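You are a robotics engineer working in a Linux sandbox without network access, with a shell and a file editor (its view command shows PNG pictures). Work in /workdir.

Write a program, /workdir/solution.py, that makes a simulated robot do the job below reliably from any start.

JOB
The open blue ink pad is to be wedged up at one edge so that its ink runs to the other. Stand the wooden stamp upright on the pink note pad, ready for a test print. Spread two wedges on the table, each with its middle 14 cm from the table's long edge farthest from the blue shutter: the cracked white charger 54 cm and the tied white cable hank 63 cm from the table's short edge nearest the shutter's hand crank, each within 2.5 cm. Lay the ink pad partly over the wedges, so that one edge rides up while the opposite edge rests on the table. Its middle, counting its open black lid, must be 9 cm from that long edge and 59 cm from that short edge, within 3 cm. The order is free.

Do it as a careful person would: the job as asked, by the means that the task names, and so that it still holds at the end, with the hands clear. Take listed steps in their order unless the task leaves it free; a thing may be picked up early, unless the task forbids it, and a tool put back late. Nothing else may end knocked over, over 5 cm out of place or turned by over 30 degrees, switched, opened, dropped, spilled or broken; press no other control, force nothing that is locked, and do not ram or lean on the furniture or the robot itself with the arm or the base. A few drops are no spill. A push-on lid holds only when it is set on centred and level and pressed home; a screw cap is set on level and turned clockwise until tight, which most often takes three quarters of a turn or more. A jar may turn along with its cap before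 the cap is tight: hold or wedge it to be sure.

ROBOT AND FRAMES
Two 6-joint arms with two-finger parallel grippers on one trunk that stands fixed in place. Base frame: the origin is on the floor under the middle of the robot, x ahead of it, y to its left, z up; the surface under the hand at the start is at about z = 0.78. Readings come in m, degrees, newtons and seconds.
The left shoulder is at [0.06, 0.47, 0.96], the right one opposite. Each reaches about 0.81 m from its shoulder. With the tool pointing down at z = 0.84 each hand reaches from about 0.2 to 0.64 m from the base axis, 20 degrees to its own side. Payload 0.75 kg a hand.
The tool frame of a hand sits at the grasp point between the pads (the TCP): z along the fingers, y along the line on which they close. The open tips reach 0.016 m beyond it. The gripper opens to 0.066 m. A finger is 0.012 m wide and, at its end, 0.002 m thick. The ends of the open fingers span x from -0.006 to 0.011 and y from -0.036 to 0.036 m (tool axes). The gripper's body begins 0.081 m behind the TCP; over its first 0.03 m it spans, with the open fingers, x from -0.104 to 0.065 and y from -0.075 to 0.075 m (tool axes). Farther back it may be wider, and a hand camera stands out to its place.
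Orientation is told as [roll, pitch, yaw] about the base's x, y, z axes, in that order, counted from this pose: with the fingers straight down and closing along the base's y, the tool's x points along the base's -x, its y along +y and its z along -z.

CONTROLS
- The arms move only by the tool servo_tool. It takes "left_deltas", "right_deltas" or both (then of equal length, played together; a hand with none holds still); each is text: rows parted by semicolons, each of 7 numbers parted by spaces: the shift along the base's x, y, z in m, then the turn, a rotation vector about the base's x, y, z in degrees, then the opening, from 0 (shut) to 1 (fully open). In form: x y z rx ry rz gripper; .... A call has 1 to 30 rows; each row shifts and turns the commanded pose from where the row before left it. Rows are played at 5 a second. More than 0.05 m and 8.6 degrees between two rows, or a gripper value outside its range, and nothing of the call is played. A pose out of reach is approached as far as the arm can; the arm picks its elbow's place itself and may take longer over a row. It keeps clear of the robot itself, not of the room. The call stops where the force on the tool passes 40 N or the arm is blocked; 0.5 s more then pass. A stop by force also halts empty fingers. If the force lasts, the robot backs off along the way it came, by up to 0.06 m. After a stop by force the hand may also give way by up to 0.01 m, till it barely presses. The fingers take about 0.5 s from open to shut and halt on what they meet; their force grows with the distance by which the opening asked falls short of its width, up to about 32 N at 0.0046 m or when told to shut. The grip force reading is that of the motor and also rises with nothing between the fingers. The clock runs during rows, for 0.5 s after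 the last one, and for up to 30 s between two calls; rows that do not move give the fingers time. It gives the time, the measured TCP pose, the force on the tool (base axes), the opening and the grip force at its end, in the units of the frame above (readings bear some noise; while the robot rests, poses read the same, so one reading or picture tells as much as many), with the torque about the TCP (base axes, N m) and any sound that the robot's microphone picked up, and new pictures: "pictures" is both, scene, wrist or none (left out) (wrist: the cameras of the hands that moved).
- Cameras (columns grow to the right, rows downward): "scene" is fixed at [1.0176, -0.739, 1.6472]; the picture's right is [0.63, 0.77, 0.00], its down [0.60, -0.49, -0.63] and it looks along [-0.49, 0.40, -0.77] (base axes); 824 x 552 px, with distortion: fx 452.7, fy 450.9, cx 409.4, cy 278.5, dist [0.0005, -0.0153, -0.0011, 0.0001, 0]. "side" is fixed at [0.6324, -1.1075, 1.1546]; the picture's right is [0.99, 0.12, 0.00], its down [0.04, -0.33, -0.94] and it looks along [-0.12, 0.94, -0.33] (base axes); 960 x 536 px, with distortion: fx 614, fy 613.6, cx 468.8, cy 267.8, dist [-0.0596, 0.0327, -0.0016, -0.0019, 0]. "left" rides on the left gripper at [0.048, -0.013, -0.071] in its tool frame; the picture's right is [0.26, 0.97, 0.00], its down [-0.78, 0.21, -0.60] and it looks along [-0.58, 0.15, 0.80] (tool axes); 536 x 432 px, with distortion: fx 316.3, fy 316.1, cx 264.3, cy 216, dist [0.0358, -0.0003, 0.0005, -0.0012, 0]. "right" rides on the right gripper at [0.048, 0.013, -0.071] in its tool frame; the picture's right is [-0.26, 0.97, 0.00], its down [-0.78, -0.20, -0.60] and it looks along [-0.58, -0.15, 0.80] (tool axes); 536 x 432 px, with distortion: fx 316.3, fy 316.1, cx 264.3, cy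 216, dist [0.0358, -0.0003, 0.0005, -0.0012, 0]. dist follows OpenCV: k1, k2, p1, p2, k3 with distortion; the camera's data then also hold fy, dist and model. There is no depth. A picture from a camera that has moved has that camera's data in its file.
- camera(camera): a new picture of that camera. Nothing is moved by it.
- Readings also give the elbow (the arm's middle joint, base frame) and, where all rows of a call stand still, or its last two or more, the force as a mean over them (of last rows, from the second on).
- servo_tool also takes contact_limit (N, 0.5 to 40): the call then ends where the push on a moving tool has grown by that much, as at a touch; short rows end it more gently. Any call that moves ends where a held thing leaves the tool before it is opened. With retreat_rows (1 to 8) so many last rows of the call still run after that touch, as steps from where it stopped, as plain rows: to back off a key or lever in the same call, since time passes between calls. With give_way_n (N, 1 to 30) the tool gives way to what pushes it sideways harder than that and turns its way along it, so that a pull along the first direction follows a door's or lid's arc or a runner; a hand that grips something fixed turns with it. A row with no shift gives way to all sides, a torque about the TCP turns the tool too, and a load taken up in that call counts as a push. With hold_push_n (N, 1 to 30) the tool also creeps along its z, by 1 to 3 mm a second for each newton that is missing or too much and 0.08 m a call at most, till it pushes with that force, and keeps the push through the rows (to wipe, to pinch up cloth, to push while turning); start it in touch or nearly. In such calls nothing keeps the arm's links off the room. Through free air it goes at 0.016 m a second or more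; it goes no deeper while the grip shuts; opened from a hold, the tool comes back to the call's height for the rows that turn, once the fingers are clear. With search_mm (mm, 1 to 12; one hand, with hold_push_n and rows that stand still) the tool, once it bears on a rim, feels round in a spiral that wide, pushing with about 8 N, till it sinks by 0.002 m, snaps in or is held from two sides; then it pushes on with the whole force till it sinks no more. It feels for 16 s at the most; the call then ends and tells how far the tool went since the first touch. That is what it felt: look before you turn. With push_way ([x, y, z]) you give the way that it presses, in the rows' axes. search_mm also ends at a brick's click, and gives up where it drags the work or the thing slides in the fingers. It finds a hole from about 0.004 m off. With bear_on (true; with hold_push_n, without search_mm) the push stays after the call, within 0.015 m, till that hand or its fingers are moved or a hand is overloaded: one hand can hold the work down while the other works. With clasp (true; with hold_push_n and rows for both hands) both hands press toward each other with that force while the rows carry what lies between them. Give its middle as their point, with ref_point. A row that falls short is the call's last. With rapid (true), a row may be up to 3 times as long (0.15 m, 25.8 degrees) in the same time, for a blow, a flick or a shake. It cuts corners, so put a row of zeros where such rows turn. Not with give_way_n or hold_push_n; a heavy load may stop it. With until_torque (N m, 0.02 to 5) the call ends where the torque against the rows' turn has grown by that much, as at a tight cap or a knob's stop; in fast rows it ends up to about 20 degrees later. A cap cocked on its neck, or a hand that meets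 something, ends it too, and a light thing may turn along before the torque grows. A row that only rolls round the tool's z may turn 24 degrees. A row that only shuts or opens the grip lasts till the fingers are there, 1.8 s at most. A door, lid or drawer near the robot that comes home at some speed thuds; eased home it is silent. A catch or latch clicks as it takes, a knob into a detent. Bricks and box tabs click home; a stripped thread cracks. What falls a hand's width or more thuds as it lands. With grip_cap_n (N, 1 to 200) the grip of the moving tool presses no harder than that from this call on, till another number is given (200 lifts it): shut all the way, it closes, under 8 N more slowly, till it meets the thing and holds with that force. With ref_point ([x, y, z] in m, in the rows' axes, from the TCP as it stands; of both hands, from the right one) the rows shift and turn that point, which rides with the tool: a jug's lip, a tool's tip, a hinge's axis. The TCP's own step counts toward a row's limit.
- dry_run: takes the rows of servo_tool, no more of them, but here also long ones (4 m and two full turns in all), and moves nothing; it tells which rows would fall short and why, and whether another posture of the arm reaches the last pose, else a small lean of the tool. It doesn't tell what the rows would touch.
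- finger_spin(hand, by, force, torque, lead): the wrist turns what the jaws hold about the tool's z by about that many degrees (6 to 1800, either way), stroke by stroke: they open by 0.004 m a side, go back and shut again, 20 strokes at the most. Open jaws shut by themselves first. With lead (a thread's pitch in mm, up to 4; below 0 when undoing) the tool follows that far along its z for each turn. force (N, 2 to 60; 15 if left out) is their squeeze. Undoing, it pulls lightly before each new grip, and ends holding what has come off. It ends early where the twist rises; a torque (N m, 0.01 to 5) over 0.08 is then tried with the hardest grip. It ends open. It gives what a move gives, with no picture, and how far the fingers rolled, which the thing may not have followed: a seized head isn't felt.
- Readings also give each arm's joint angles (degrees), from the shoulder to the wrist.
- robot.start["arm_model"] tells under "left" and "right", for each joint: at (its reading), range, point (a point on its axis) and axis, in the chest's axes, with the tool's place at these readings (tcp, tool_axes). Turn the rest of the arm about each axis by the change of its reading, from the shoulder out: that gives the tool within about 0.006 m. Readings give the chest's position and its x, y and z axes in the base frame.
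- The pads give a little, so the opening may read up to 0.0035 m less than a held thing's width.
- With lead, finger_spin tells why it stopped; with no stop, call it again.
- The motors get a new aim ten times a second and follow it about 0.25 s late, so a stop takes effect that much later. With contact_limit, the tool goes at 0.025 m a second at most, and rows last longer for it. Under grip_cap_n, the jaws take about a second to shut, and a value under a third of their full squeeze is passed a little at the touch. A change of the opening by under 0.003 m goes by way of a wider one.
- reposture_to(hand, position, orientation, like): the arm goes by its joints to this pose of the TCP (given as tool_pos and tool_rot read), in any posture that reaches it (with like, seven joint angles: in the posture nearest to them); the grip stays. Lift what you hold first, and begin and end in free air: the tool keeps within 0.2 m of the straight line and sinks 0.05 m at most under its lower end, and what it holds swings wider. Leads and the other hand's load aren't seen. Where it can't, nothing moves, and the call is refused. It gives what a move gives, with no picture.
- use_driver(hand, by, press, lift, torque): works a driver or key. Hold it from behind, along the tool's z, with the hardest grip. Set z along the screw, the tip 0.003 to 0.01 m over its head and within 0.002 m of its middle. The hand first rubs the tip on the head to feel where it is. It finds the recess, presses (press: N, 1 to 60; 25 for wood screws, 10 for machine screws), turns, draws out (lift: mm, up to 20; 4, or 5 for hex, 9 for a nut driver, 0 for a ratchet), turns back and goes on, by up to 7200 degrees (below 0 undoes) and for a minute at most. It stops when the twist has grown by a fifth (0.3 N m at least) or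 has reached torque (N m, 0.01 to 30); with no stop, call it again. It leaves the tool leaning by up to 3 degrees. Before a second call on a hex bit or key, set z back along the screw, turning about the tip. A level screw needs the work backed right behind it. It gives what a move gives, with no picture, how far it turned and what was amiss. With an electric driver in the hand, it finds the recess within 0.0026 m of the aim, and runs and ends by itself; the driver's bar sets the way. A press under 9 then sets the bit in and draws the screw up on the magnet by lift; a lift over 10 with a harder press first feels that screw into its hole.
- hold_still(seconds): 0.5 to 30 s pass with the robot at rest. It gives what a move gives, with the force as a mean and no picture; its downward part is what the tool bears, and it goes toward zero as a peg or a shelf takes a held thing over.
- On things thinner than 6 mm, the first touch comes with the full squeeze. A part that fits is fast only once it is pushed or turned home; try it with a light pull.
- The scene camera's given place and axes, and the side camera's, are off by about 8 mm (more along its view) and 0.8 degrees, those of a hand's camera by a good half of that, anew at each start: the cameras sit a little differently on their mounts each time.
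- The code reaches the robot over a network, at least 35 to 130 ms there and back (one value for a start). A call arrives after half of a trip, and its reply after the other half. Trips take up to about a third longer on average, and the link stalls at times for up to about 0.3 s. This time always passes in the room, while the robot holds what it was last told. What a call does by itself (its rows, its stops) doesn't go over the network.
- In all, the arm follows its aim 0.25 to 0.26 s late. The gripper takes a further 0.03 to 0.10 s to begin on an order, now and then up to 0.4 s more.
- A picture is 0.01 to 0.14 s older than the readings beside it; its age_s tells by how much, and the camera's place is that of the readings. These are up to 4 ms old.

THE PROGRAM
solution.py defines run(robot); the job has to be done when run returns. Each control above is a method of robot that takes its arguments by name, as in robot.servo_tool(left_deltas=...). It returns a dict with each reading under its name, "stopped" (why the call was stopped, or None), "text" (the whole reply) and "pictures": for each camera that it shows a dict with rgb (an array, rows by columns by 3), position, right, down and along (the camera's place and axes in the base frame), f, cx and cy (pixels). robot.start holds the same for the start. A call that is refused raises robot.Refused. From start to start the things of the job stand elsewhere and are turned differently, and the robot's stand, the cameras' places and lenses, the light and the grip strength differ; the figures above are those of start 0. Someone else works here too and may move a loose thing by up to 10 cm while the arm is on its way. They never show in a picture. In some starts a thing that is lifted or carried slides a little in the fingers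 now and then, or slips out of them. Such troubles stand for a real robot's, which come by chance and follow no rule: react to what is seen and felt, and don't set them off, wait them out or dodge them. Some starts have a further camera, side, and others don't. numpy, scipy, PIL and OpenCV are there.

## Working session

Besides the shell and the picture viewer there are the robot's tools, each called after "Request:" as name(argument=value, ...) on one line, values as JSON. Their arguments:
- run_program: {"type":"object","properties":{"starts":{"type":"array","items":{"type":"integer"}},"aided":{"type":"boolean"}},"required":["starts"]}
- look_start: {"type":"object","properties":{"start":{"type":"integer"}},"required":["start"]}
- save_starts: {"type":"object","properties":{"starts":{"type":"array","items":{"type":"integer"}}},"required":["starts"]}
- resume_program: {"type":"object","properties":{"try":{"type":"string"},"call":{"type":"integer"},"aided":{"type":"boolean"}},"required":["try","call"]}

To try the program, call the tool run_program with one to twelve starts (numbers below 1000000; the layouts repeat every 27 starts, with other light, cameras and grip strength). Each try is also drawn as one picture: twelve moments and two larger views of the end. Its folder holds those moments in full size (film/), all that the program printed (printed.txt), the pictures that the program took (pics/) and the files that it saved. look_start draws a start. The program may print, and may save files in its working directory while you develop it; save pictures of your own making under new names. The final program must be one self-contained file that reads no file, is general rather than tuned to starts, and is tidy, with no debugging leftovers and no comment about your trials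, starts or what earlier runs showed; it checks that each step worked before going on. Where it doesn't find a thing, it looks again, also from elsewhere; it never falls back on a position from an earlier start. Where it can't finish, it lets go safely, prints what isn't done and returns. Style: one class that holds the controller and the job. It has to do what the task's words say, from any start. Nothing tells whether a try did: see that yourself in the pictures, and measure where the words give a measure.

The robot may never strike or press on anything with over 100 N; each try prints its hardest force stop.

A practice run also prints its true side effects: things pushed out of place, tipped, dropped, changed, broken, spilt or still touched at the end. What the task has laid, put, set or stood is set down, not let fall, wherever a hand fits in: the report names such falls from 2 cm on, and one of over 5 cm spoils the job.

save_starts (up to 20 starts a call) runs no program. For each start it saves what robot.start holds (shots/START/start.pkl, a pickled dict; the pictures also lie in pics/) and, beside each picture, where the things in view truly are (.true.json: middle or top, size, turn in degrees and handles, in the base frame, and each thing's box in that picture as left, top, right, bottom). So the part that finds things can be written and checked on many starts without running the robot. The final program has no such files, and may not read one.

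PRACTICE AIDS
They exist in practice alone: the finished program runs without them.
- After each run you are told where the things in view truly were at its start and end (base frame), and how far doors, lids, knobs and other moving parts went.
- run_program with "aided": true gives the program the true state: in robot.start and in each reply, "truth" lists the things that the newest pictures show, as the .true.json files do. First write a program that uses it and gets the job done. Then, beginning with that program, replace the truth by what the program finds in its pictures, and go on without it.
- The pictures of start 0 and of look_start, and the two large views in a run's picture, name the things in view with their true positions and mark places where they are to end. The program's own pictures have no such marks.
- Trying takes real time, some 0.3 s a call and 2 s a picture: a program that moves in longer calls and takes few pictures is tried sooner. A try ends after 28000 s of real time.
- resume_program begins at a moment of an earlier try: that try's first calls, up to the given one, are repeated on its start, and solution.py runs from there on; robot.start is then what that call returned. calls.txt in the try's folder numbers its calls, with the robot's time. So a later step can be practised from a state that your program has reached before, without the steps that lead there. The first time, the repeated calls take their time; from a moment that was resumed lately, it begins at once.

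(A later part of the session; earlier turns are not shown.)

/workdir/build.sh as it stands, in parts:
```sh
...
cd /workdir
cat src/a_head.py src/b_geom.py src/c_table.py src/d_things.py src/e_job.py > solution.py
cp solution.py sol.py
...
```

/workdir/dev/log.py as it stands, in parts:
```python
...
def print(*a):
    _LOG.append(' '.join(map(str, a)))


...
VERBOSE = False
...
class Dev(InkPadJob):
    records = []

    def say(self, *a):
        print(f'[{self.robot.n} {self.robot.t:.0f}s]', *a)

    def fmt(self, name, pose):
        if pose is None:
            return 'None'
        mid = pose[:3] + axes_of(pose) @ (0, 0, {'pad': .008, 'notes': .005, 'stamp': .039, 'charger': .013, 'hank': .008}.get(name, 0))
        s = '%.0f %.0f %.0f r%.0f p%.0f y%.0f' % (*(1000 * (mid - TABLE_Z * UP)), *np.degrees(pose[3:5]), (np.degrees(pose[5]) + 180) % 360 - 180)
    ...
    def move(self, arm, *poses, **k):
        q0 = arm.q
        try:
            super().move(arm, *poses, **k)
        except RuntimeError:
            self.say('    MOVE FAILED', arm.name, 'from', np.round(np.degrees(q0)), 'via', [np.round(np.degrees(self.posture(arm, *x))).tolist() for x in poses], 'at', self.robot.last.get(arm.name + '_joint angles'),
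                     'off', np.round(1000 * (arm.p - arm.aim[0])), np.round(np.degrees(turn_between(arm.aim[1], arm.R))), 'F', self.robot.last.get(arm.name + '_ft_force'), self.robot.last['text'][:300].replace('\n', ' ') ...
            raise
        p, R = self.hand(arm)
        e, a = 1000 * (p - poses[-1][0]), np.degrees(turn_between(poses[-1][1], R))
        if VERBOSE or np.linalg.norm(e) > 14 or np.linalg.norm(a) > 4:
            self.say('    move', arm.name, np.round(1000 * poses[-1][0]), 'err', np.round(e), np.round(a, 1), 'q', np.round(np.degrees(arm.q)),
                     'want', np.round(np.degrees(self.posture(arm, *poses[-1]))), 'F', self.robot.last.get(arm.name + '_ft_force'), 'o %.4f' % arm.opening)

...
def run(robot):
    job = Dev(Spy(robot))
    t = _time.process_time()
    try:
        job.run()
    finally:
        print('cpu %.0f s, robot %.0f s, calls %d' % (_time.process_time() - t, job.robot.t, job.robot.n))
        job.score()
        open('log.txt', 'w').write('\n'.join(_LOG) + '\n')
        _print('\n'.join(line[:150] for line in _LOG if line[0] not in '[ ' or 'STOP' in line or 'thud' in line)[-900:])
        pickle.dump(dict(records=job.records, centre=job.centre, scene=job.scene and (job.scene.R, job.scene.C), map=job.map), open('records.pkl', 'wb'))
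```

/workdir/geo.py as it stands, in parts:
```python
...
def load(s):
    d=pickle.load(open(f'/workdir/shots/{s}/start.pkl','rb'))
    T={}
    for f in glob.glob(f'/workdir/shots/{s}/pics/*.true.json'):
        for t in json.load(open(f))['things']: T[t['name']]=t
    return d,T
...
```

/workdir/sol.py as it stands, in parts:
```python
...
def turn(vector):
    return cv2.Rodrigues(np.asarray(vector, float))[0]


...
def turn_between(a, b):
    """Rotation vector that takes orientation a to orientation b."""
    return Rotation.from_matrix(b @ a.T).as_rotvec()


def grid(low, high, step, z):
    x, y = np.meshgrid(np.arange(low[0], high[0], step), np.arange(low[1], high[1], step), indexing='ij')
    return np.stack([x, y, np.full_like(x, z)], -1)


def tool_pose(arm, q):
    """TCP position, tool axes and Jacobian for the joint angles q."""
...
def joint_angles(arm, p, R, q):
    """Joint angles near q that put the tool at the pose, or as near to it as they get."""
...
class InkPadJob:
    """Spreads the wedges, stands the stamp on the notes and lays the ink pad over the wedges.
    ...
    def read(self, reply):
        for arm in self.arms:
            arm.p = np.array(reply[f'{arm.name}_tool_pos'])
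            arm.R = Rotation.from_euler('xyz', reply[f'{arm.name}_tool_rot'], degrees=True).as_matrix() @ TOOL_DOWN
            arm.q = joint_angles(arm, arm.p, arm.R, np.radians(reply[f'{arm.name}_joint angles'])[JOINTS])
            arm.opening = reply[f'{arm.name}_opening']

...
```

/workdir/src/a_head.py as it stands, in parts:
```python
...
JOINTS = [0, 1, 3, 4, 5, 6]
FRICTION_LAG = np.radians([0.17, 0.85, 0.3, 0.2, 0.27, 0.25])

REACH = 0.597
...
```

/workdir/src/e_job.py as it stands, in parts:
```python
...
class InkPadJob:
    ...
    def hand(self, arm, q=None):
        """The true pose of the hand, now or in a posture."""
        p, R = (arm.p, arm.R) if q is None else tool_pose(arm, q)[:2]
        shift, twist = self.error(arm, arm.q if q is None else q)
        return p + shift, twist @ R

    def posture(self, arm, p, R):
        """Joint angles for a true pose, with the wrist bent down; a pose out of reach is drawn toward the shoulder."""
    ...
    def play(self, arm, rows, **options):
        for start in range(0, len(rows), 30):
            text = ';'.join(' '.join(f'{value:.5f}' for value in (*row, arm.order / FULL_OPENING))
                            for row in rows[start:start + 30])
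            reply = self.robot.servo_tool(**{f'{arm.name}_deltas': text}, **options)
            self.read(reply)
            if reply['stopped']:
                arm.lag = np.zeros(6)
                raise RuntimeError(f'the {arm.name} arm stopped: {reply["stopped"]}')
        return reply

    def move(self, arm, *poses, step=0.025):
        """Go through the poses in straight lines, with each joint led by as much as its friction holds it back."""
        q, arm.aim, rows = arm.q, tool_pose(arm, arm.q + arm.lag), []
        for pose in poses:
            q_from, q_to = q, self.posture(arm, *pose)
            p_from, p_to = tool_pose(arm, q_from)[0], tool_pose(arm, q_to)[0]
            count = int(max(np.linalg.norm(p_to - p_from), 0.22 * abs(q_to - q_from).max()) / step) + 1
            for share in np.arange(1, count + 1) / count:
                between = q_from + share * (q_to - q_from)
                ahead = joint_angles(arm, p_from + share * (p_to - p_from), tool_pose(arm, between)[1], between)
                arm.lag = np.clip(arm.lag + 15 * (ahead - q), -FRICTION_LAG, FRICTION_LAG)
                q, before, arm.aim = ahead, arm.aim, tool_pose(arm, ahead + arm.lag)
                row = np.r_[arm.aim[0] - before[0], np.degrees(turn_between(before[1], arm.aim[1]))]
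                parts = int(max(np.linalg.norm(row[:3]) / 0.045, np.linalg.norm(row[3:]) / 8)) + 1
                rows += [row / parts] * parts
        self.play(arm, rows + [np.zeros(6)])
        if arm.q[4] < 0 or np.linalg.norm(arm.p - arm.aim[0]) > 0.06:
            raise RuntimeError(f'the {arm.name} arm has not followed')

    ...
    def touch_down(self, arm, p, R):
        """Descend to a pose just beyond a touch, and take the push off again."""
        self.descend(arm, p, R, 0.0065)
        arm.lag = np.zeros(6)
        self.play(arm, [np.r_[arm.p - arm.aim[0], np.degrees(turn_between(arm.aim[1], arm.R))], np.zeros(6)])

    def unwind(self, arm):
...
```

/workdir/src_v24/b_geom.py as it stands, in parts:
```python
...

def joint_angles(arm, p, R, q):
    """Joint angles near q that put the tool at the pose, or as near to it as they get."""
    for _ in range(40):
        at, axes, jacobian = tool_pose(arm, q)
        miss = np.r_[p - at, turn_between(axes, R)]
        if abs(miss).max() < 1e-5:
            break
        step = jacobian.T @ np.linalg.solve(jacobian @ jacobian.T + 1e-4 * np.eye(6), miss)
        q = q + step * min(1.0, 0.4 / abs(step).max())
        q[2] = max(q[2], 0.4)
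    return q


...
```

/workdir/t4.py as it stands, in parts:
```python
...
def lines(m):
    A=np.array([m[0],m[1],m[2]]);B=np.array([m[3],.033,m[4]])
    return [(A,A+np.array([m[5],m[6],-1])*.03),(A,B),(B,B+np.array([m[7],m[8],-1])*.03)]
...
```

```bash
cd /workdir && python3 - <<'EOF'
import pickle,numpy as np
np.set_printoptions(precision=1,suppress=True,linewidth=200,sign=' ',floatmode='fixed')
T=pickle.load(open('runs/028_start5/track.pkl','rb'))
for t in [t for t in T if t['moved']][:60]:
    print(t['n'],t['arm'][0],np.degrees(t['q']).round().astype(int),'res',np.degrees(t['qc']-t['q']-t['lag']),'lag',np.sign(t['lag'].round(4)).astype(int),'dp',(1000*t['dp']).round().astype(int),t['load'] or '')
EOF
```

```text
1 l [ 40 -26 122   1  84  14] res [-0.2  0.5  0.6 -0.6 -0.6  0.1] lag [ 1 -1  1  1  1 -1] dp [-1  3 -3] 
2 r [ 39 -26 122   0  84  14] res [ 0.5  0.0  1.1 -0.1 -0.7  0.7] lag [-1 -1  1 -1  1 -1] dp [-4 -3 -4] 
5 r [ 59  39  62   0  80   2] res [ 0.3 -0.2 -0.7 -0.6  0.3  0.8] lag [ 1  1  1 -1 -1 -1] dp [-1  1 -4] 
7 r [ 42  37  59   3  84   3] res [ 0.3 -0.4 -0.4 -0.7 -0.1  0.3] lag [-1  1 -1  1  1  1] dp [ 2  1  0] 
9 r [  48   46   65  -28   40 -144] res [-0.1 -1.0  1.4 -0.9 -3.0  1.2] lag [-1  1  1 -1 -1  1] dp [ 2  1 -4] 
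11 r [  46   48   68  -32   31 -140] res [-0.2 -0.8  1.2 -1.6 -3.1  1.6] lag [-1  1  1 -1 -1  1] dp [ 2  1 -4] 
12 r [  45   55   60  -30   32 -143] res [-0.3 -0.7  0.9 -1.4 -3.3  1.4] lag [-1  1 -1  1  1 -1] dp [ 5  2  0] 
14 r [  45   55   59  -28   33 -145] res [-0.2 -1.9  1.0 -0.9 -3.1  1.0] lag [-1 -1  1  1  1 -1] dp [  7   6  30] charger
16 r [  52   61   42   27   40  133] res [-0.5 -0.1 -1.1  2.5 -0.4 -2.2] lag [ 1  1  1  1 -1 -1] dp [ 2  3  0] charger
18 r [  52   62   43   24   39  134] res [-0.5 -0.2 -0.6  3.4 -1.1 -3.1] lag [ 1  1  1 -1 -1  1] dp [ 2  4  0] charger
19 r [  52   63   44   26   37  132] res [-0.6  0.1 -0.9  2.9 -0.7 -2.9] lag [ 1  1  1  1 -1 -1] dp [ 3  2 -3] charger
20 r [  52   63   44   26   37  132] res [-0.5 -0.1 -0.7  3.6 -0.9 -3.1] lag [ 0  0  0  0  0  0] dp [  5   5  11] charger
22 r [  51   53   58   30   34  127] res [-0.4 -1.4  0.4  3.7 -1.1 -3.8] lag [-1 -1  1  1 -1 -1] dp [  7   4  28] 
23 r [ 58  42  48   4  94   1] res [ 0.1 -1.3  0.6 -0.6 -0.6  0.2] lag [ 1 -1  1 -1  1 -1] dp [-1 -1 15] 
25 r [ 38 -28 121   2  84  14] res [ 0.4  0.6  1.2 -0.5 -1.3  0.4] lag [-1 -1  1 -1  1 -1] dp [-1 -3 -7] 
27 r [ 55  39  64   3  78   2] res [ 0.1 -0.3 -0.8 -0.8  0.2  0.4] lag [ 1  1  1 -1 -1 -1] dp [ 2  1 -3] 
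29 r [ 38  37  60   3  81   2] res [ 0.4  0.1 -0.4 -0.7 -0.6  0.2] lag [-1  1 -1 -1  1  1] dp [ 3  1 -5] 
31 r [ 45  44  67 -22  51  57] res [ 0.1  0.4 -1.1 -0.0  0.5  0.3] lag [-1  1  1 -1 -1  1] dp [ 2 -1 -8] 
34 r [ 43  48  62 -20  51  54] res [-0.1  0.6 -2.2  0.2  1.1  0.1] lag [-1  1 -1  1 -1 -1] dp [ 6  2 -1] 
35 r [ 43  49  61 -20  51  54] res [-0.2  0.4 -1.8  0.3  0.7  0.1] lag [-1  1 -1  1  1 -1] dp [ 5  0 -2] 
36 r [ 41  54  58 -19  49  53] res [-0.1  0.5 -2.0  0.0  0.9 -0.2] lag [-1  1 -1  1 -1 -1] dp [ 6  2 -2] 
38 r [ 41  53  57 -19  51  52] res [-0.0 -0.5 -2.0  0.1  1.0 -0.2] lag [-1 -1 -1  1  1 -1] dp [  9   5  28] hank
39 r [ 59  53  56 -23  56  66] res [ 0.0 -0.5 -1.9  0.4  0.8 -0.2] lag [ 1 -1  1 -1 -1  1] dp [  3   9  24] hank
41 r [ 60  53  56 -22  55  67] res [-0.2 -0.2 -2.2  0.5  1.0 -0.5] lag [ 1  1  1  1 -1  1] dp [ 2  5  3] hank
42 r [ 59  53  56 -22  56  66] res [-0.1  0.5 -2.1  0.2  0.9 -0.2] lag [-1  1 -1  1  1 -1] dp [ 4  2 -1] hank
43 r [ 60  53  56 -23  55  66] res [-0.2  0.6 -2.4  0.6  1.4 -0.5] lag [ 1  1  1 -1 -1  1] dp [ 1  3 -4] hank
44 r [ 59  55  56 -23  55  67] res [-0.1  0.7 -2.1  0.5  0.8 -0.4] lag [-1  1 -1 -1 -1  1] dp [ 4  3 -4] hank
45 r [ 59  55  56 -23  55  67] res [-0.2  0.6 -2.4  0.6  1.4 -0.5] lag [ 0  0  0  0  0  0] dp [ 4  4  6] hank
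47 r [ 61  49  59 -22  58  67] res [-0.1 -0.6 -1.5  0.4  0.7 -0.3] lag [ 1 -1  1  1  1  1] dp [  1   5  20] 
49 r [ 54  39  58   5  83   1] res [ 0.4 -0.9  0.1 -1.1 -0.7  0.5] lag [-1 -1  1  1  1 -1] dp [  1   0  14] 
51 r [ 39 -28 121   2  84  15] res [ 0.3  0.4  1.4 -0.3 -1.5  0.5] lag [-1 -1  1 -1  1 -1] dp [-1 -3 -8] 
53 r [ 44  31  74   4  75   2] res [ 0.3  0.5 -0.5 -1.1 -0.2  0.7] lag [-1  1  1  1 -1 -1] dp [  1   1 -11] 
55 r [ 29  21  80   3  79   2] res [ 0.5 -0.8  0.6 -0.8 -0.8  0.9] lag [-1 -1  1 -1 -1 -1] dp [ 0 -1  9] 
57 r [ 27  29  78   3  71  15] res [ 0.3  0.1 -0.1 -0.8 -0.5  1.0] lag [-1  1  1  1 -1 -1] dp [ 0  0 -9] 
60 r [ 26  34  76   3  69  13] res [ 0.3  0.0 -0.4 -0.9 -0.3  0.6] lag [-1  1 -1  1 -1 -1] dp [ 4  1 -4] 
61 r [ 27  37  78   3  64  13] res [ 0.3  0.6 -1.0 -0.6  0.2  0.8] lag [ 1  1  1 -1 -1 -1] dp [ 0  2 -9] 
63 r [ 27  36  77   2  66  13] res [ 0.2 -0.4 -1.0 -0.4  0.2  0.6] lag [-1 -1 -1  1  1 -1] dp [  6   4  17] stamp
64 r [ 42  43  60   3  75   5] res [ 0.2 -0.0 -0.5 -0.7 -0.5  0.4] lag [ 1  1 -1  1  1 -1] dp [ 1  4 -4] stamp
66 r [ 43  43  62   3  73   5] res [ 0.4  0.2 -0.9 -0.9  0.2  0.5] lag [ 1  1  1 -1 -1  1] dp [ 0  2 -7] stamp
67 r [ 43  44  63   2  71   5] res [ 0.2  0.8 -1.4 -0.5  0.3  0.4] lag [ 1  1  1 -1 -1  1] dp [  0   2 -10] stamp
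68 r [ 43  44  63   2  71   5] res [ 0.4  0.2 -0.9 -0.9  0.1  0.5] lag [ 0  0  0  0  0  0] dp [ 2  3  2] stamp
70 r [ 43  42  59   2  79   5] res [ 0.3 -0.6 -0.8 -0.9  0.1  0.7] lag [ 1 -1 -1  1  1 -1] dp [  3   5  20] 
72 r [ 45  29  64   3  86   2] res [ 0.2 -0.7  0.1 -0.8 -0.3  0.2] lag [ 1 -1  1  1 -1 -1] dp [-1  0 12] 
74 r [ 38 -28 121   3  84  14] res [ 0.5  0.6  1.4 -0.8 -1.5  0.6] lag [-1 -1  1  1  1  1] dp [-1 -2 -8] 
76 l [ 52  26  81   0  74   2] res [ 0.3  0.1 -0.5 -0.5  0.2  0.5] lag [ 1  1  1 -1 -1 -1] dp [-1 -1 -7] 
78 l [ 22  15  85   1  81   3] res [ 0.6 -0.4  0.0 -0.9 -0.3  0.7] lag [-1  1 -1  1  1 -1] dp [ 1 -1 -2] 
80 l [ 10  33  67   2  82 -78] res [ 0.4 -1.0  1.4 -0.9 -2.0  0.2] lag [-1  1  1 -1 -1  1] dp [ 1  2 -7] 
83 l [ 12  35  73   1  74 -76] res [ 0.4 -0.8  1.1 -0.9 -2.2  0.5] lag [ 1  1  1 -1 -1  1] dp [ 1 -1 -7] 
84 l [ 12  36  74   1  70 -76] res [ 0.6 -0.5  1.3 -1.3 -2.5  0.9] lag [-1  1  1  1 -1  1] dp [  0   0 -11] 
85 l [ 12  36  74   2  70 -76] res [ 0.5 -0.7  1.0 -1.2 -2.2  0.7] lag [ 0  0  0  0  0  0] dp [ 3 -1  1] 
87 l [ 12  36  73   2  73 -76] res [ 0.5 -1.8  0.8 -1.2 -2.1  0.7] lag [ 1 -1 -1 -1  1  1] dp [ 7 -2 21] pad
88 l [ 44  41  66  -1  73 -37] res [ 0.3 -0.2 -0.4 -1.1 -0.5  0.7] lag [ 1  1  1 -1 -1  1] dp [ 1 -1 -5] pad
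90 l [ 49  37  80 -16  56 -23] res [ 0.4 -0.7 -0.8 -1.4  0.1  1.2] lag [ 1 -1  1 -1 -1  1] dp [ 4 -6 18] pad
91 l [ 49  36  80 -16  56 -23] res [ 0.5 -0.8 -0.9 -1.8 -0.2  1.3] lag [ 1 -1 -1  1  1  1] dp [  6 -10  23] pad
92 l [ 49  36  80 -16  56 -23] res [ 0.5 -0.8 -0.7 -1.8 -0.2  1.5] lag [ 1 -1 -1 -1 -1  1] dp [  6 -10  22] pad
93 l [ 49  36  81 -17  54 -22] res [ 0.5  0.0 -0.8 -1.3  0.2  1.4] lag [ 1  1  1 -1 -1  1] dp [ 0 -4 -4] pad
94 l [ 49  37  81 -16  55 -23] res [ 0.7  0.2 -1.1 -1.8 -0.0  1.8] lag [-1  1 -1  1  1 -1] dp [ 4 -4 -1] pad
95 l [ 49  37  81 -16  55 -23] res [ 0.5 -0.0 -0.8 -1.4 -0.1  1.4] lag [ 0  0  0  0  0  0] dp [ 3 -5  5] pad
97 l [ 51  33  80 -15  61 -23] res [ 0.5 -0.9 -0.4 -1.6 -0.4  1.4] lag [ 1 -1 -1  1  1 -1] dp [ 3 -7 20] 
99 l [54 31 67 -1 83  4] res [ 0.2  0.0 -0.8 -0.6 -0.0  0.5] lag [ 1  1 -1  1  1  1] dp [ 0 -4 -2] 
```

```bash
cd /workdir && cat > t31.py <<'EOF'
import pickle,numpy as np,sol as S,sys
from scipy.optimize import least_squares
np.set_printoptions(precision=2,suppress=True,linewidth=200)
for st in sys.argv[1:]:
    T=pickle.load(open(f'runs/{st}/track.pkl','rb'))
    start=pickle.load(open(f'shots/{st.split("start")[1]}/start.pkl','rb'))
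    J=S.InkPadJob(S.SimpleNamespace(start=start))
    for arm in J.arms:
        U=[t for t in T if t['moved'] and t['arm']==arm.name and abs(t['lag']).min()>0]
        def res(x):
            out=[]
            for t in U:
                p,R,_=S.tool_pose(arm,t['qc'])
                out.append(np.degrees(S.joint_angles(arm,p+x[3:6],R@S.turn(x[:3]),t['q'])-t['q']-t['lag']))
            return np.array(out)
        def f(x):
            r=res(x); return (r-r.mean(0)).ravel()
        x=least_squares(f,np.zeros(6),x_scale=[.01]*3+[.003]*3,diff_step=None,jac='3-point',loss='soft_l1',f_scale=.5).x
        print(st,arm.name,len(U),'delta',np.degrees(x[:3]),1000*x[3:],'start offset to nominal',np.degrees(S.turn_between(np.eye(3),arm.R.T@S.TOOL_DOWN)))
        print('   before',res(0*x).mean(0),res(0*x).std(0),'\n   after',res(x).mean(0),res(x).std(0))
        x0=np.r_[S.turn_between(np.eye(3),arm.R.T@S.TOOL_DOWN),0,0,0]; print('   nominal',res(x0).mean(0),res(x0).std(0))
EOF
python3 t31.py 028_start5 028_start18
```

```text
028_start5 left 16 delta [ 0.78 -1.06  6.51] [-0.48  0.9   9.13] start offset to nominal [ 0.5 -0.6 -0.1]
   before [ 0.42 -0.43 -0.03 -1.14 -0.7   0.88] [0.19 0.59 0.84 0.45 0.91 0.47] 
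   after [-0.09 -1.45 -0.29  0.09  0.06 -6.71] [0.22 0.47 0.25 0.18 0.22 0.23]
   nominal [ 0.14 -0.6   0.17 -0.46 -1.03  0.45] [0.2  0.44 0.62 0.29 0.47 0.33]
028_start5 right 40 delta [ -0.62  -1.01 -25.59] [-1.07 -0.45 11.21] start offset to nominal [-0.5 -0.5  0.1]
   before [ 0.07 -0.15 -0.53 -0.1  -0.35  0.06] [0.29 0.64 1.15 1.21 1.18 1.14] 
   after [  0.01  -1.64  -0.07  -0.04  -0.05 -25.45] [0.1  0.53 0.28 0.21 0.28 0.2 ]
   nominal [ 0.   -0.48  0.06 -0.11 -1.01  0.25] [0.15 0.56 0.84 0.67 0.58 0.68]
028_start18 left 30 delta [ 1.03 -1.13 19.71] [-2.13 -1.11 10.89] start offset to nominal [ 0.7 -0.6 -0. ]
   before [ 0.4  -1.31  2.03 -0.79 -2.66  0.78] [0.3  1.2  1.9  0.73 1.84 0.68] 
   after [  0.33  -1.7    0.26   0.09  -0.31 -19.41] [0.2  0.6  0.53 0.22 0.33 0.33]
   nominal [ 0.18 -1.16  1.56 -0.26 -2.25  0.4 ] [0.2  0.75 0.92 0.36 0.71 0.46]
028_start18 right 31 delta [ -0.35  -0.88 -24.46] [-0.45 -0.78  7.22] start offset to nominal [-0.3 -0.6  0. ]
   before [ 0.35 -0.21 -0.45 -0.94 -0.27  0.75] [0.16 0.63 0.66 0.39 0.51 0.26] 
   after [  0.01  -1.26  -0.09  -0.16  -0.08 -24.35] [0.14 0.62 0.33 0.23 0.24 0.2 ]
   nominal [ 0.18 -0.53  0.14 -0.37 -0.94  0.26] [0.15 0.64 0.5  0.22 0.33 0.27]
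```

```bash
cd /workdir && cat > t32.py <<'EOF'
import pickle,numpy as np,sol as S,sys
from scipy.optimize import least_squares
np.set_printoptions(precision=2,suppress=True,linewidth=200)
import matplotlib; matplotlib.use('Agg'); import matplotlib.pyplot as plt
fig,ax=plt.subplots(2,3,figsize=(15,8)); ax=ax.ravel()
for st,c in zip(sys.argv[1:],'rbgk'):
    T=pickle.load(open(f'runs/{st}/track.pkl','rb'))
    start=pickle.load(open(f'shots/{st.split("start")[1]}/start.pkl','rb'))
    J=S.InkPadJob(S.SimpleNamespace(start=start))
    for arm in J.arms:
        U=[t for t in T if t['moved'] and t['arm']==arm.name and abs(t['lag']).min()>0]
        def res(x,lag=1):
            out=[]
            for t in U:
                p,R,_=S.tool_pose(arm,t['qc'])
                out.append(np.degrees(S.joint_angles(arm,p+x[3:6],R@S.turn(x[:3]),t['q'])-t['q']-lag*t['lag']))
            return np.array(out)
        def f(x):
            r=res(x); return np.r_[(r[:,[0,2,3,4,5]]).ravel(),.3*(r[:,1]-r[:,1].mean())]
        x=least_squares(f,np.zeros(6),x_scale=[.01]*3+[.003]*3,jac='3-point',loss='soft_l1',f_scale=.5).x
        r=res(x,0); print(st,arm.name,np.degrees(x[:3]),1000*x[3:])
        reach=[np.linalg.norm((S.tool_pose(arm,t['q'])[0]-.1*S.tool_pose(arm,t['q'])[1][:,2]-arm.points[1])[:2]) for t in U]
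        sg=np.array([t['lag'] for t in U])/S.FRICTION_LAG
        for j in range(6):
            for m,u in (('^',sg[:,j]>.9),('v',sg[:,j]<-.9),('.',abs(sg[:,j])<=.9)):
                ax[j].scatter(np.array(reach)[u],r[u,j],marker=m,c=c,alpha=1 if arm.name=='left' else .4)
for j in range(6): ax[j].set_title(f'joint {j}'); ax[j].grid()
plt.tight_layout(); plt.savefig('v/m.png',dpi=80)
EOF
python3 t32.py 028_start5 028_start18
```

```text
Traceback (most recent call last):
  File "/workdir/t32.py", line 4, in <module>
    import matplotlib; matplotlib.use('Agg'); import matplotlib.pyplot as plt
    ^^^^^^^^^^^^^^^^^
ModuleNotFoundError: No module named 'matplotlib'
```

```bash
cd /workdir && python3 - <<'EOF'
s=open('t32.py').read()
s='\n'.join(l for l in s.split('\n') if 'matplotlib' not in l and 'plt.' not in l and 'set_title' not in l)
s=s[:s.index("        for j in range(6):")]+'''        reach=np.array(reach)
        for j in range(6):
            u=abs(sg[:,j])>.9
            A=np.c_[np.ones(len(U)),reach/.5,sg[:,j],sg[:,j]*reach/.5][u]
            k=np.linalg.lstsq(A[:,[0,2]],r[u,j],rcond=None)[0]; k2=np.linalg.lstsq(A[:,[1,3]],r[u,j],rcond=None)[0]
            print('   j',j,u.sum(),'const',k,'rms %.2f'%(A[:,[0,2]]@k-r[u,j]).std(),' by reach',k2,'rms %.2f'%(A[:,[1,3]]@k2-r[u,j]).std())
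        print('   ',sorted((round(a,2),int(b),round(c,1)) for a,b,c in zip(reach.tolist(),np.sign(sg[:,1]),r[:,1].tolist())))
'''
open('t32.py','w').write(s)
EOF
python3 t32.py 028_start5 028_start18
```

```text
028_start5 left [ 0.81 -0.97 -0.15] [-1.19  1.37  8.96]
   j 0 15 const [-0.05  0.12] rms 0.22  by reach [-0.03  0.14] rms 0.21
   j 1 16 const [-1.61  1.08] rms 0.40  by reach [-1.81  1.28] rms 0.21
   j 2 16 const [-0.05  0.41] rms 0.22  by reach [-0.04  0.44] rms 0.21
   j 3 15 const [0.05 0.06] rms 0.14  by reach [0.05 0.06] rms 0.14
   j 4 16 const [-0.03  0.28] rms 0.25  by reach [-0.04  0.26] rms 0.27
   j 5 15 const [0.04 0.16] rms 0.20  by reach [0.06 0.14] rms 0.21
    [(0.22, -1, -1.7), (0.23, -1, -1.9), (0.43, 1, -0.9), (0.47, 1, -0.6), (0.5, -1, -3.1), (0.5, -1, -3.0), (0.5, 1, -0.6), (0.5, 1, -0.5), (0.51, -1, -3.1), (0.51, -1, -3.1), (0.51, -1, -3.0), (0.51, 1, -0.6), (0.51, 1, -0.4), (0.51, 1, -0.4), (0.51, 1, -0.2), (0.53, 1, -0.6)]
028_start5 right [-0.8  -0.84 -0.11] [-1.06 -0.69 11.59]
   j 0 37 const [-0.01  0.15] rms 0.10  by reach [-0.01  0.13] rms 0.11
   j 1 40 const [-1.74  1.01] rms 0.51  by reach [-1.79  1.14] rms 0.23
   j 2 39 const [-0.01  0.27] rms 0.27  by reach [-0.01  0.24] rms 0.28
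   j 3 38 const [-0.03  0.08] rms 0.18  by reach [-0.04  0.09] rms 0.18
   j 4 39 const [-0.03  0.24] rms 0.29  by reach [-0.05  0.2 ] rms 0.31
   j 5 38 const [-0.02  0.18] rms 0.19  by reach [-0.02  0.15] rms 0.20
    [(0.21, -1, -1.3), (0.22, -1, -2.0), (0.22, -1, -1.5), (0.22, -1, -1.4), (0.46, -1, -2.9), (0.49, 1, -0.7), (0.5, -1, -2.9), (0.5, -1, -2.6), (0.5, 1, -0.9), (0.5, 1, -0.4), (0.5, 1, -0.2), (0.53, -1, -3.0), (0.53, 1, -0.9), (0.53, 1, -0.9), (0.53, 1, -0.9), (0.53, 1, -0.5), (0.54, -1, -3.3), (0.54, -1, -3.0), (0.54, 1, -0.9), (0.54, 1, -0.7), (0.54, 1, -0.2), (0.56, 1, -0.7), (0.58, -1, -3.3), (0.58, 1, -0.8), (0.58, 1, -0.6), (0.59, -1, -3.4), (0.59, -1, -3.4), (0.59, 1, -1.4), (0.59, 1, -0.9), (0.59, 1, -0.8), (0.59, 1, -0.8), (0.59, 1, -0.8), (0.59, 1, -0.7), (0.59, 1, -0.6), (0.61, -1, -3.6), (0.61, 1, -0.8), (0.62, -1, -3.6), (0.64, 1, -0.8), (0.64, 1, -0.7), (0.64, 1, -0.7)]
028_start18 left [ 1.16 -0.89  0.09] [-0.26 -0.32 12.27]
   j 0 26 const [0.1  0.22] rms 0.22  by reach [0.1  0.18] rms 0.23
   j 1 30 const [-1.64  0.96] rms 0.64  by reach [-1.68  1.06] rms 0.37
   j 2 30 const [-0.15  0.39] rms 0.54  by reach [-0.12  0.35] rms 0.55
   j 3 28 const [0.1  0.09] rms 0.17  by reach [0.08 0.09] rms 0.18
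   j 4 27 const [-0.08  0.1 ] rms 0.30  by reach [-0.08  0.07] rms 0.30
   j 5 28 const [-0.02  0.11] rms 0.28  by reach [-0.01  0.09] rms 0.28
    [(0.21, -1, -1.3), (0.21, -1, -1.3), (0.22, -1, -0.9), (0.42, -1, -2.3), (0.48, -1, -2.7), (0.48, 1, -0.6), (0.48, 1, -0.6), (0.48, 1, -0.5), (0.48, 1, -0.1), (0.53, -1, -3.1), (0.53, 1, -0.9), (0.53, 1, -0.7), (0.53, 1, -0.5), (0.54, -1, -3.3), (0.55, -1, -2.8), (0.56, 1, -1.6), (0.57, -1, -3.6), (0.57, -1, -3.3), (0.57, -1, -2.8), (0.57, -1, -2.6), (0.57, 1, -0.9), (0.57, 1, -0.5), (0.58, -1, -3.5), (0.58, 1, -0.4), (0.58, 1, 0.4), (0.6, -1, -3.0), (0.61, 1, -1.1), (0.61, 1, -1.0), (0.61, 1, -1.0), (0.61, 1, -0.8)]
028_start18 right [-0.61 -0.77 -0.06] [-0.85 -0.92  7.61]
   j 0 27 const [0.02 0.1 ] rms 0.12  by reach [0.02 0.1 ] rms 0.12
   j 1 31 const [-1.46  1.06] rms 0.60  by reach [-1.75  1.33] rms 0.47
   j 2 30 const [-0.02  0.38] rms 0.31  by reach [0.02 0.38] rms 0.32
   j 3 31 const [-0.07  0.12] rms 0.23  by reach [-0.07  0.13] rms 0.22
   j 4 31 const [-0.03  0.27] rms 0.25  by reach [-0.04  0.27] rms 0.26
   j 5 30 const [-0.01  0.18] rms 0.18  by reach [-0.01  0.18] rms 0.18
    [(0.21, -1, -1.7), (0.21, -1, -1.3), (0.22, 1, 0.4), (0.33, -1, -2.2), (0.33, 1, 0.0), (0.37, -1, -2.6), (0.37, -1, -2.5), (0.37, 1, -0.1), (0.37, 1, -0.1), (0.37, 1, 0.1), (0.47, 1, -0.2), (0.5, 1, -0.8), (0.51, -1, -3.2), (0.51, 1, -0.7), (0.51, 1, -0.7), (0.51, 1, -0.6), (0.53, 1, -1.0), (0.53, 1, -0.7), (0.53, 1, -0.5), (0.55, -1, -3.0), (0.56, 1, -1.4), (0.56, 1, -0.9), (0.56, 1, -0.7), (0.56, 1, -0.2), (0.57, 1, 0.5), (0.57, 1, 1.1), (0.58, 1, -0.4), (0.61, 1, -0.6), (0.61, 1, -0.5), (0.62, -1, -3.6), (0.62, 1, -0.9)]
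```

```bash
cd /workdir && python3 - <<'EOF'
def rep(a,b):
    global s
    assert s.count(a)==1,a
    s=s.replace(a,b)
p='src/a_head.py'; s=open(p).read()
rep("""FRICTION_LAG = np.radians([0.17, 0.85, 0.3, 0.2, 0.27, 0.25])
""","""
# How far friction holds each joint back and how far the weight bends the shoulder, at a reach of half a metre.
FRICTION_LAG = np.radians([0.15, 1.15, 0.35, 0.12, 0.25, 0.18])
SHOULDER_SAG = np.radians(1.75)
""")
open(p,'w').write(s)
p='src/b_geom.py'; s=open(p).read()
rep('''def joint_angles(''','''def aim_for(arm, q):
    """The pose to ask for, so that the arm comes to rest at the joint angles q despite its weight and friction."""
    p, R, _ = tool_pose(arm, q)
    lead = arm.lag.copy()
    lead[1] = (lead[1] - SHOULDER_SAG) * np.linalg.norm((p - 0.1 * R[:, 2] - arm.points[1])[:2]) / 0.5
    return tool_pose(arm, q + lead)[:2]


def joint_angles(''')
open(p,'w').write(s)
p='src/e_job.py'; s=open(p).read()
rep("""                arm.lag = np.zeros(6)
                raise""","""                arm.lag = FRICTION_LAG * (0, 1, 0, 0, 0, 0)
                raise""")
rep('''    def move(self, arm, *poses, step=0.025):
        """Go through the poses in straight lines, with each joint led by as much as its friction holds it back."""
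        q, arm.aim, rows = arm.q, tool_pose(arm, arm.q + arm.lag), []
''','''    def rows_to(self, arm, q):
        """Rows that take the arm's aim on to that for a posture."""
        before, arm.aim = arm.aim, aim_for(arm, q)
        row = np.r_[arm.aim[0] - before[0], np.degrees(turn_between(before[1], arm.aim[1]))]
        parts = int(max(np.linalg.norm(row[:3]) / 0.045, np.linalg.norm(row[3:]) / 8)) + 1
        return [row / parts] * parts

    def move(self, arm, *poses, step=0.025):
        """Go through the poses in straight lines."""
        q, arm.aim, rows = arm.q, aim_for(arm, arm.q), []
''')
rep('''                q, before, arm.aim = ahead, arm.aim, tool_pose(arm, ahead + arm.lag)
                row = np.r_[arm.aim[0] - before[0], np.degrees(turn_between(before[1], arm.aim[1]))]
                parts = int(max(np.linalg.norm(row[:3]) / 0.045, np.linalg.norm(row[3:]) / 8)) + 1
                rows += [row / parts] * parts
''','''                q, rows = ahead, rows + self.rows_to(arm, ahead)
''')
rep("np.linalg.norm(arm.p - arm.aim[0]) > 0.06","np.linalg.norm(arm.p - tool_pose(arm, q)[0]) > 0.06")
rep("""        self.play(arm, [np.r_[arm.p - arm.aim[0], np.degrees(turn_between(arm.aim[1], arm.R))], np.zeros(6)])
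""","""        self.play(arm, self.rows_to(arm, arm.q) + [np.zeros(6)])
""")
open(p,'w').write(s)
p='dev/log.py'; s=open(p).read()
rep("""        if VERBOSE or np""","""        self.moves.append(np.r_[e, a, 1000 * np.linalg.norm(poses[-1][0] - self.hand(arm, q0)[0]), np.degrees(arm.q[5] - q0[5]), np.linalg.norm(self.hand(arm, self.posture(arm, *poses[-1]))[0] - poses[-1][0]), self.robot.n])
        if VERBOSE or np""")
rep("""    records = []
""","""    records, moves = [], []
""")
rep("records=job.records,","records=job.records, moves=job.moves,")
open(p,'w').write(s)
EOF
./build.sh dev/log.py
```

```text
(no output)
```

Request:
run_program(starts=[5,18,25,9], aided=true)

```text
start 5: the program ran to its end; ended at 165 s after 63 calls; force stops 0; side effects: none; picture: runs/029_start5/film.png
truly, at the start (base frame, m): rubber stamp middle [0.504, -0.237, 0.819], turned -100.0 degrees; sticky notes middle [0.454, -0.097, 0.785], turned -173.0 degrees; cracked wall charger middle [0.571, -0.027, 0.793], turned -60.0 degrees; packing table top [0.68, 0.05, 0.78], turned -90.0 degrees; tied cable hank middle [0.568, -0.09, 0.788], turned -90.0 degrees; ink pad middle [0.5, 0.34, 0.849], turned 0.0 degrees; flap of the unsealed speaker box middle [0.5, 0.275, 0.812], turned to 0.0 degrees (shut 0.0, open 70.0); unsealed speaker box middle [0.5, 0.34, 0.811], turned 0.0 degrees; seal label middle [0.707, -0.232, 0.899], turned 94.0 degrees; seal end of the sealed speaker box marked f middle [0.711, -0.232, 0.903], turned to 90.0 degrees (shut 0.0, open 90.0); flap of the sealed speaker box marked f middle [0.708, -0.231, 0.874], turned to -0.0 degrees (shut 0.0, open 70.0); seal label middle [0.707, -0.229, 0.837], turned 97.0 degrees; seal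 end of the loosely sealed speaker box middle [0.707, -0.321, 0.907], turned to 22.0 degrees (shut 0.0, open 90.0); seal label middle [0.705, -0.321, 0.899], turned 95.0 degrees; flap of the sealed speaker box marked d middle [0.709, -0.23, 0.812], turned to 0.0 degrees (shut 0.0, open 70.0); flap of the loosely sealed speaker box middle [0.707, -0.322, 0.874], turned to -0.0 degrees (shut 0.0, open 70.0)
truly, at the end (base frame, m): rubber stamp middle [0.454, -0.097, 0.829], turned -76.0 degrees; sticky notes middle [0.454, -0.097, 0.785], turned -173.0 degrees; cracked wall charger middle [0.662, 0.011, 0.793], turned -63.0 degrees; packing table top [0.68, 0.05, 0.78], turned -90.0 degrees; tied cable hank middle [0.432, 0.031, 0.788], turned -85.0 degrees; ink pad middle [0.5, 0.34, 0.849], turned 0.0 degrees; unsealed speaker box middle [0.5, 0.34, 0.811], turned 0.0 degrees; flap of the unsealed speaker box middle [0.5, 0.275, 0.812], turned to 0.0 degrees (shut 0.0, open 70.0)
truly, parts that move: flap of the unsealed speaker box turns from 0 (shut) to 70 (open) degrees: 0 at the start, 0 to 0 on the way, 0 at the end; seal end of the sealed speaker box marked f turns from 0 (shut) to 90 (open) degrees: 90 at the start, 90 to 90 on the way, 90 at the end; flap of the sealed speaker box marked f turns from 0 (shut) to 70 (open) degrees: -0 at the start, -0 to -0 on the way, -0 at the end; seal end of the loosely sealed speaker box turns from 0 (shut) to 90 (open) degrees: 22 at the start, 22 to 22 on the way, 22 at the end; flap of the sealed speaker box marked d turns from 0 (shut) to 70 (open) degrees: 0 at the start, 0 to 0 on the way, 0 at the end; flap of the loosely sealed speaker box turns from 0 (shut) to 70 (open) degrees: -0 at the start, -0 to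 -0 on the way, -0 at the end; second strip of backing paper turns from 0 (shut) to 100 (open) degrees: -4 at the start, -4 to -4 on the way, -4 at the end; curled stray label end turns from 0 (shut) to 90 (open) degrees: -64 at the start, -64 to -64 on the way, -64 at the end
Looking again, because the charger has moved.
Not done: charger, pad.
cpu 52 s, robot 157 s, calls 62
SCORE charger 222,-109 z13 t0 y-153 | hank -8,1 z8 t0 y5 | stamp 0,0 z49 t0 y-76 | pad 110,270 z69 t0 y0

start 18: the program ran to its end; ended at 255 s after 101 calls; force stops 0; side effects: none; picture: runs/029_start18/film.png
truly, at the start (base frame, m): rubber stamp middle [0.555, -0.351, 0.819], turned -124.0 degrees; sticky notes middle [0.402, -0.332, 0.785], turned -28.0 degrees; cracked wall charger middle [0.652, -0.152, 0.793], turned -142.0 degrees; packing table top [0.63, -0.05, 0.78], turned -90.0 degrees; tied cable hank middle [0.511, 0.081, 0.788], turned -90.0 degrees; ink pad middle [0.45, 0.258, 0.849], turned 0.0 degrees; flap of the unsealed speaker box middle [0.45, 0.193, 0.812], turned to 0.0 degrees (shut 0.0, open 70.0); unsealed speaker box middle [0.45, 0.258, 0.811], turned 0.0 degrees; curled stray label middle [0.588, -0.022, 0.78], turned 115.0 degrees; curled stray label end middle [0.594, -0.019, 0.784], turned to -64.0 degrees (shut 0.0, open 90.0); seal label middle [0.657, -0.332, 0.899], turned 94.0 degrees; seal end of the sealed speaker box marked f middle [0.661, -0.332, 0.903], turned to 90.0 degrees (shut 0.0, open 90.0); label sheet middle [0.656, 0.025, 0.78], turned -83.0 degrees; flap of the sealed speaker box marked f middle [0.658, -0.331, 0.874], turned to -0.0 degrees (shut 0.0, open 70.0); seal end of the loosely sealed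 speaker box middle [0.657, -0.421, 0.907], turned to 22.0 degrees (shut 0.0, open 90.0); seal label middle [0.655, -0.421, 0.899], turned 95.0 degrees
truly, at the end (base frame, m): rubber stamp middle [0.403, -0.334, 0.829], turned -117.0 degrees; sticky notes middle [0.402, -0.332, 0.785], turned -28.0 degrees; cracked wall charger middle [0.396, 0.024, 0.793], turned -82.0 degrees; packing table top [0.63, -0.05, 0.78], turned -90.0 degrees; tied cable hank middle [0.383, -0.07, 0.788], turned -85.0 degrees; ink pad middle [0.344, -0.028, 0.803], turned 5.0 degrees; unsealed speaker box middle [0.45, 0.258, 0.811], turned 0.0 degrees; flap of the unsealed speaker box middle [0.45, 0.193, 0.812], turned to 0.0 degrees (shut 0.0, open 70.0); seal label middle [0.657, -0.332, 0.899], turned 94.0 degrees
truly, parts that move: flap of the unsealed speaker box turns from 0 (shut) to 70 (open) degrees: 0 at the start, 0 to 0 on the way, 0 at the end; curled stray label end turns from 0 (shut) to 90 (open) degrees: -64 at the start, -64 to -64 on the way, -64 at the end; seal end of the sealed speaker box marked f turns from 0 (shut) to 90 (open) degrees: 90 at the start, 90 to 90 on the way, 90 at the end; flap of the sealed speaker box marked f turns from 0 (shut) to 70 (open) degrees: -0 at the start, -0 to -0 on the way, -0 at the end; seal end of the loosely sealed speaker box turns from 0 (shut) to 90 (open) degrees: 22 at the start, 22 to 22 on the way, 22 at the end; flap of the loosely sealed speaker box turns from 0 (shut) to 70 (open) degrees: -0 at the start, -0 to -0 on the way, -0 at the end; flap of the sealed speaker box marked d turns from 0 (shut) to 70 (open) degrees: 0 at the start, 0 to 0 on the way, 0 at the end; second strip of backing paper turns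 from 0 (shut) to 100 (open) degrees: -4 at the start, -4 to -4 on the way, -4 at the end
The job is done.
cpu 72 s, robot 248 s, calls 100
SCORE charger 6,4 z13 t0 y-172 | hank -7,0 z8 t0 y5 | stamp 1,-2 z49 t0 y-117 | pad 4,2 z23 t16 y5

start 25: the program ran to its end; ended at 256 s after 98 calls; force stops 0; side effects: none; picture: runs/029_start25/film.png
truly, at the start (base frame, m): rubber stamp middle [0.51, -0.259, 0.819], turned -67.0 degrees; sticky notes middle [0.376, -0.382, 0.785], turned -146.0 degrees; cracked wall charger middle [0.507, -0.105, 0.793], turned 68.0 degrees; packing table top [0.68, 0.05, 0.78], turned -90.0 degrees; tied cable hank middle [0.353, -0.065, 0.788], turned -90.0 degrees; ink pad middle [0.386, 0.25, 0.849], turned 0.0 degrees; seal label middle [0.707, -0.232, 0.899], turned 94.0 degrees; seal end of the sealed speaker box marked f middle [0.711, -0.232, 0.903], turned to 90.0 degrees (shut 0.0, open 90.0); seal end of the loosely sealed speaker box middle [0.707, -0.321, 0.907], turned to 22.0 degrees (shut 0.0, open 90.0); seal label middle [0.705, -0.321, 0.899], turned 95.0 degrees; flap of the unsealed speaker box middle [0.386, 0.185, 0.812], turned to 0.0 degrees (shut 0.0, open 70.0); flap of the sealed speaker box marked f middle [0.708, -0.231, 0.874], turned to -0.0 degrees (shut 0.0, open 70.0); flap of the loosely sealed speaker box middle [0.707, -0.322, 0.874], turned to -0.0 degrees (shut 0.0, open 70.0); seal label middle [0.707, -0.229, 0.837], turned 97.0 degrees; seal label middle [0.707, -0.318, 0.837], turned 96.0 degrees; flap of the sealed speaker box marked d middle [0.709, -0.23, 0.812], turned to 0.0 degrees (shut 0.0, open 70.0)
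truly, at the end (base frame, m): rubber stamp middle [0.378, -0.381, 0.829], turned -57.0 degrees; sticky notes middle [0.376, -0.382, 0.785], turned -146.0 degrees; cracked wall charger middle [0.453, 0.128, 0.793], turned 176.0 degrees; packing table top [0.68, 0.05, 0.78], turned -90.0 degrees; tied cable hank middle [0.432, 0.033, 0.788], turned 107.0 degrees; ink pad middle [0.384, 0.073, 0.802], turned 2.0 degrees; unsealed speaker box middle [0.386, 0.25, 0.811], turned 0.0 degrees; flap of the unsealed speaker box middle [0.386, 0.185, 0.812], turned to 0.0 degrees (shut 0.0, open 70.0)
truly, parts that move: seal end of the sealed speaker box marked f turns from 0 (shut) to 90 (open) degrees: 90 at the start, 90 to 90 on the way, 90 at the end; seal end of the loosely sealed speaker box turns from 0 (shut) to 90 (open) degrees: 22 at the start, 22 to 22 on the way, 22 at the end; flap of the unsealed speaker box turns from 0 (shut) to 70 (open) degrees: 0 at the start, 0 to 0 on the way, 0 at the end; flap of the sealed speaker box marked f turns from 0 (shut) to 70 (open) degrees: -0 at the start, -0 to -0 on the way, -0 at the end; flap of the loosely sealed speaker box turns from 0 (shut) to 70 (open) degrees: -0 at the start, -0 to -0 on the way, -0 at the end; flap of the sealed speaker box marked d turns from 0 (shut) to 70 (open) degrees: 0 at the start, 0 to 0 on the way, 0 at the end; curled stray label end turns from 0 (shut) to 90 (open) degrees: -64 at the start, -64 to -64 on the way, -64 at the end; second strip of backing paper turns from 0 (shut) to 100 (open) degrees: -4 at the start, -4 to -4 on the way, -4 at the end
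The job is done.
cpu 74 s, robot 250 s, calls 97
SCORE charger 13,8 z13 t0 y86 | hank -8,3 z8 t1 y197 | stamp 2,1 z49 t0 y-57 | pad -6,3 z22 t15 y2

start 9: the program ran to its end; ended at 311 s after 112 calls; force stops 0; side effects: none; picture: runs/029_start9/film.png
truly, at the start (base frame, m): rubber stamp middle [0.491, -0.326, 0.819], turned 130.0 degrees; sticky notes middle [0.37, -0.252, 0.785], turned 21.0 degrees; cracked wall charger middle [0.526, -0.106, 0.793], turned -98.0 degrees; packing table top [0.68, 0.05, 0.78], turned -90.0 degrees; tied cable hank middle [0.584, 0.004, 0.788], turned -90.0 degrees; ink pad middle [0.449, 0.25, 0.849], turned 0.0 degrees; flap of the unsealed speaker box middle [0.449, 0.185, 0.812], turned to 0.0 degrees (shut 0.0, open 70.0); unsealed speaker box middle [0.449, 0.25, 0.811], turned 0.0 degrees; curled stray label middle [0.638, 0.079, 0.78], turned 115.0 degrees; curled stray label end middle [0.644, 0.081, 0.784], turned to -64.0 degrees (shut 0.0, open 90.0); seal label middle [0.707, -0.232, 0.899], turned 94.0 degrees; seal end of the sealed speaker box marked f middle [0.711, -0.232, 0.903], turned to 90.0 degrees (shut 0.0, open 90.0); flap of the sealed speaker box marked f middle [0.708, -0.231, 0.874], turned to -0.0 degrees (shut 0.0, open 70.0); seal end of the loosely sealed speaker box middle [0.707, -0.321, 0.907], turned to 22.0 degrees (shut 0.0, open 90.0); seal label middle [0.705, -0.321, 0.899], turned 95.0 degrees; seal label middle [0.707, -0.229, 0.837], turned 97.0 degrees
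truly, at the end (base frame, m): rubber stamp middle [0.368, -0.254, 0.829], turned 109.0 degrees; sticky notes middle [0.37, -0.252, 0.785], turned 21.0 degrees; cracked wall charger middle [0.449, 0.125, 0.793], turned -7.0 degrees; packing table top [0.68, 0.05, 0.78], turned -90.0 degrees; tied cable hank middle [0.438, 0.029, 0.788], turned -89.0 degrees; ink pad middle [0.393, 0.074, 0.803], turned 11.0 degrees; unsealed speaker box middle [0.449, 0.25, 0.811], turned 0.0 degrees; flap of the unsealed speaker box middle [0.449, 0.185, 0.812], turned to 0.0 degrees (shut 0.0, open 70.0)
truly, parts that move: flap of the unsealed speaker box turns from 0 (shut) to 70 (open) degrees: 0 at the start, 0 to 0 on the way, 0 at the end; curled stray label end turns from 0 (shut) to 90 (open) degrees: -64 at the start, -64 to -64 on the way, -64 at the end; seal end of the sealed speaker box marked f turns from 0 (shut) to 90 (open) degrees: 90 at the start, 90 to 90 on the way, 90 at the end; flap of the sealed speaker box marked f turns from 0 (shut) to 70 (open) degrees: -0 at the start, -0 to -0 on the way, -0 at the end; seal end of the loosely sealed speaker box turns from 0 (shut) to 90 (open) degrees: 22 at the start, 22 to 22 on the way, 22 at the end; flap of the sealed speaker box marked d turns from 0 (shut) to 70 (open) degrees: 0 at the start, 0 to 0 on the way, 0 at the end; flap of the loosely sealed speaker box turns from 0 (shut) to 70 (open) degrees: -0 at the start, -0 to -0 on the way, -0 at the end; second strip of backing paper turns from 0 (shut) to 100 (open) degrees: -4 at the start, -4 to -4 on the way, -4 at the end
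Looking again, because the charger is not where it was.
The job is done.
cpu 93 s, robot 311 s, calls 111
SCORE charger 9,5 z13 t0 y-97 | hank -2,-1 z8 t0 y1 | stamp -2,-2 z49 t0 y109 | pad 3,4 z23 t17 y11
```

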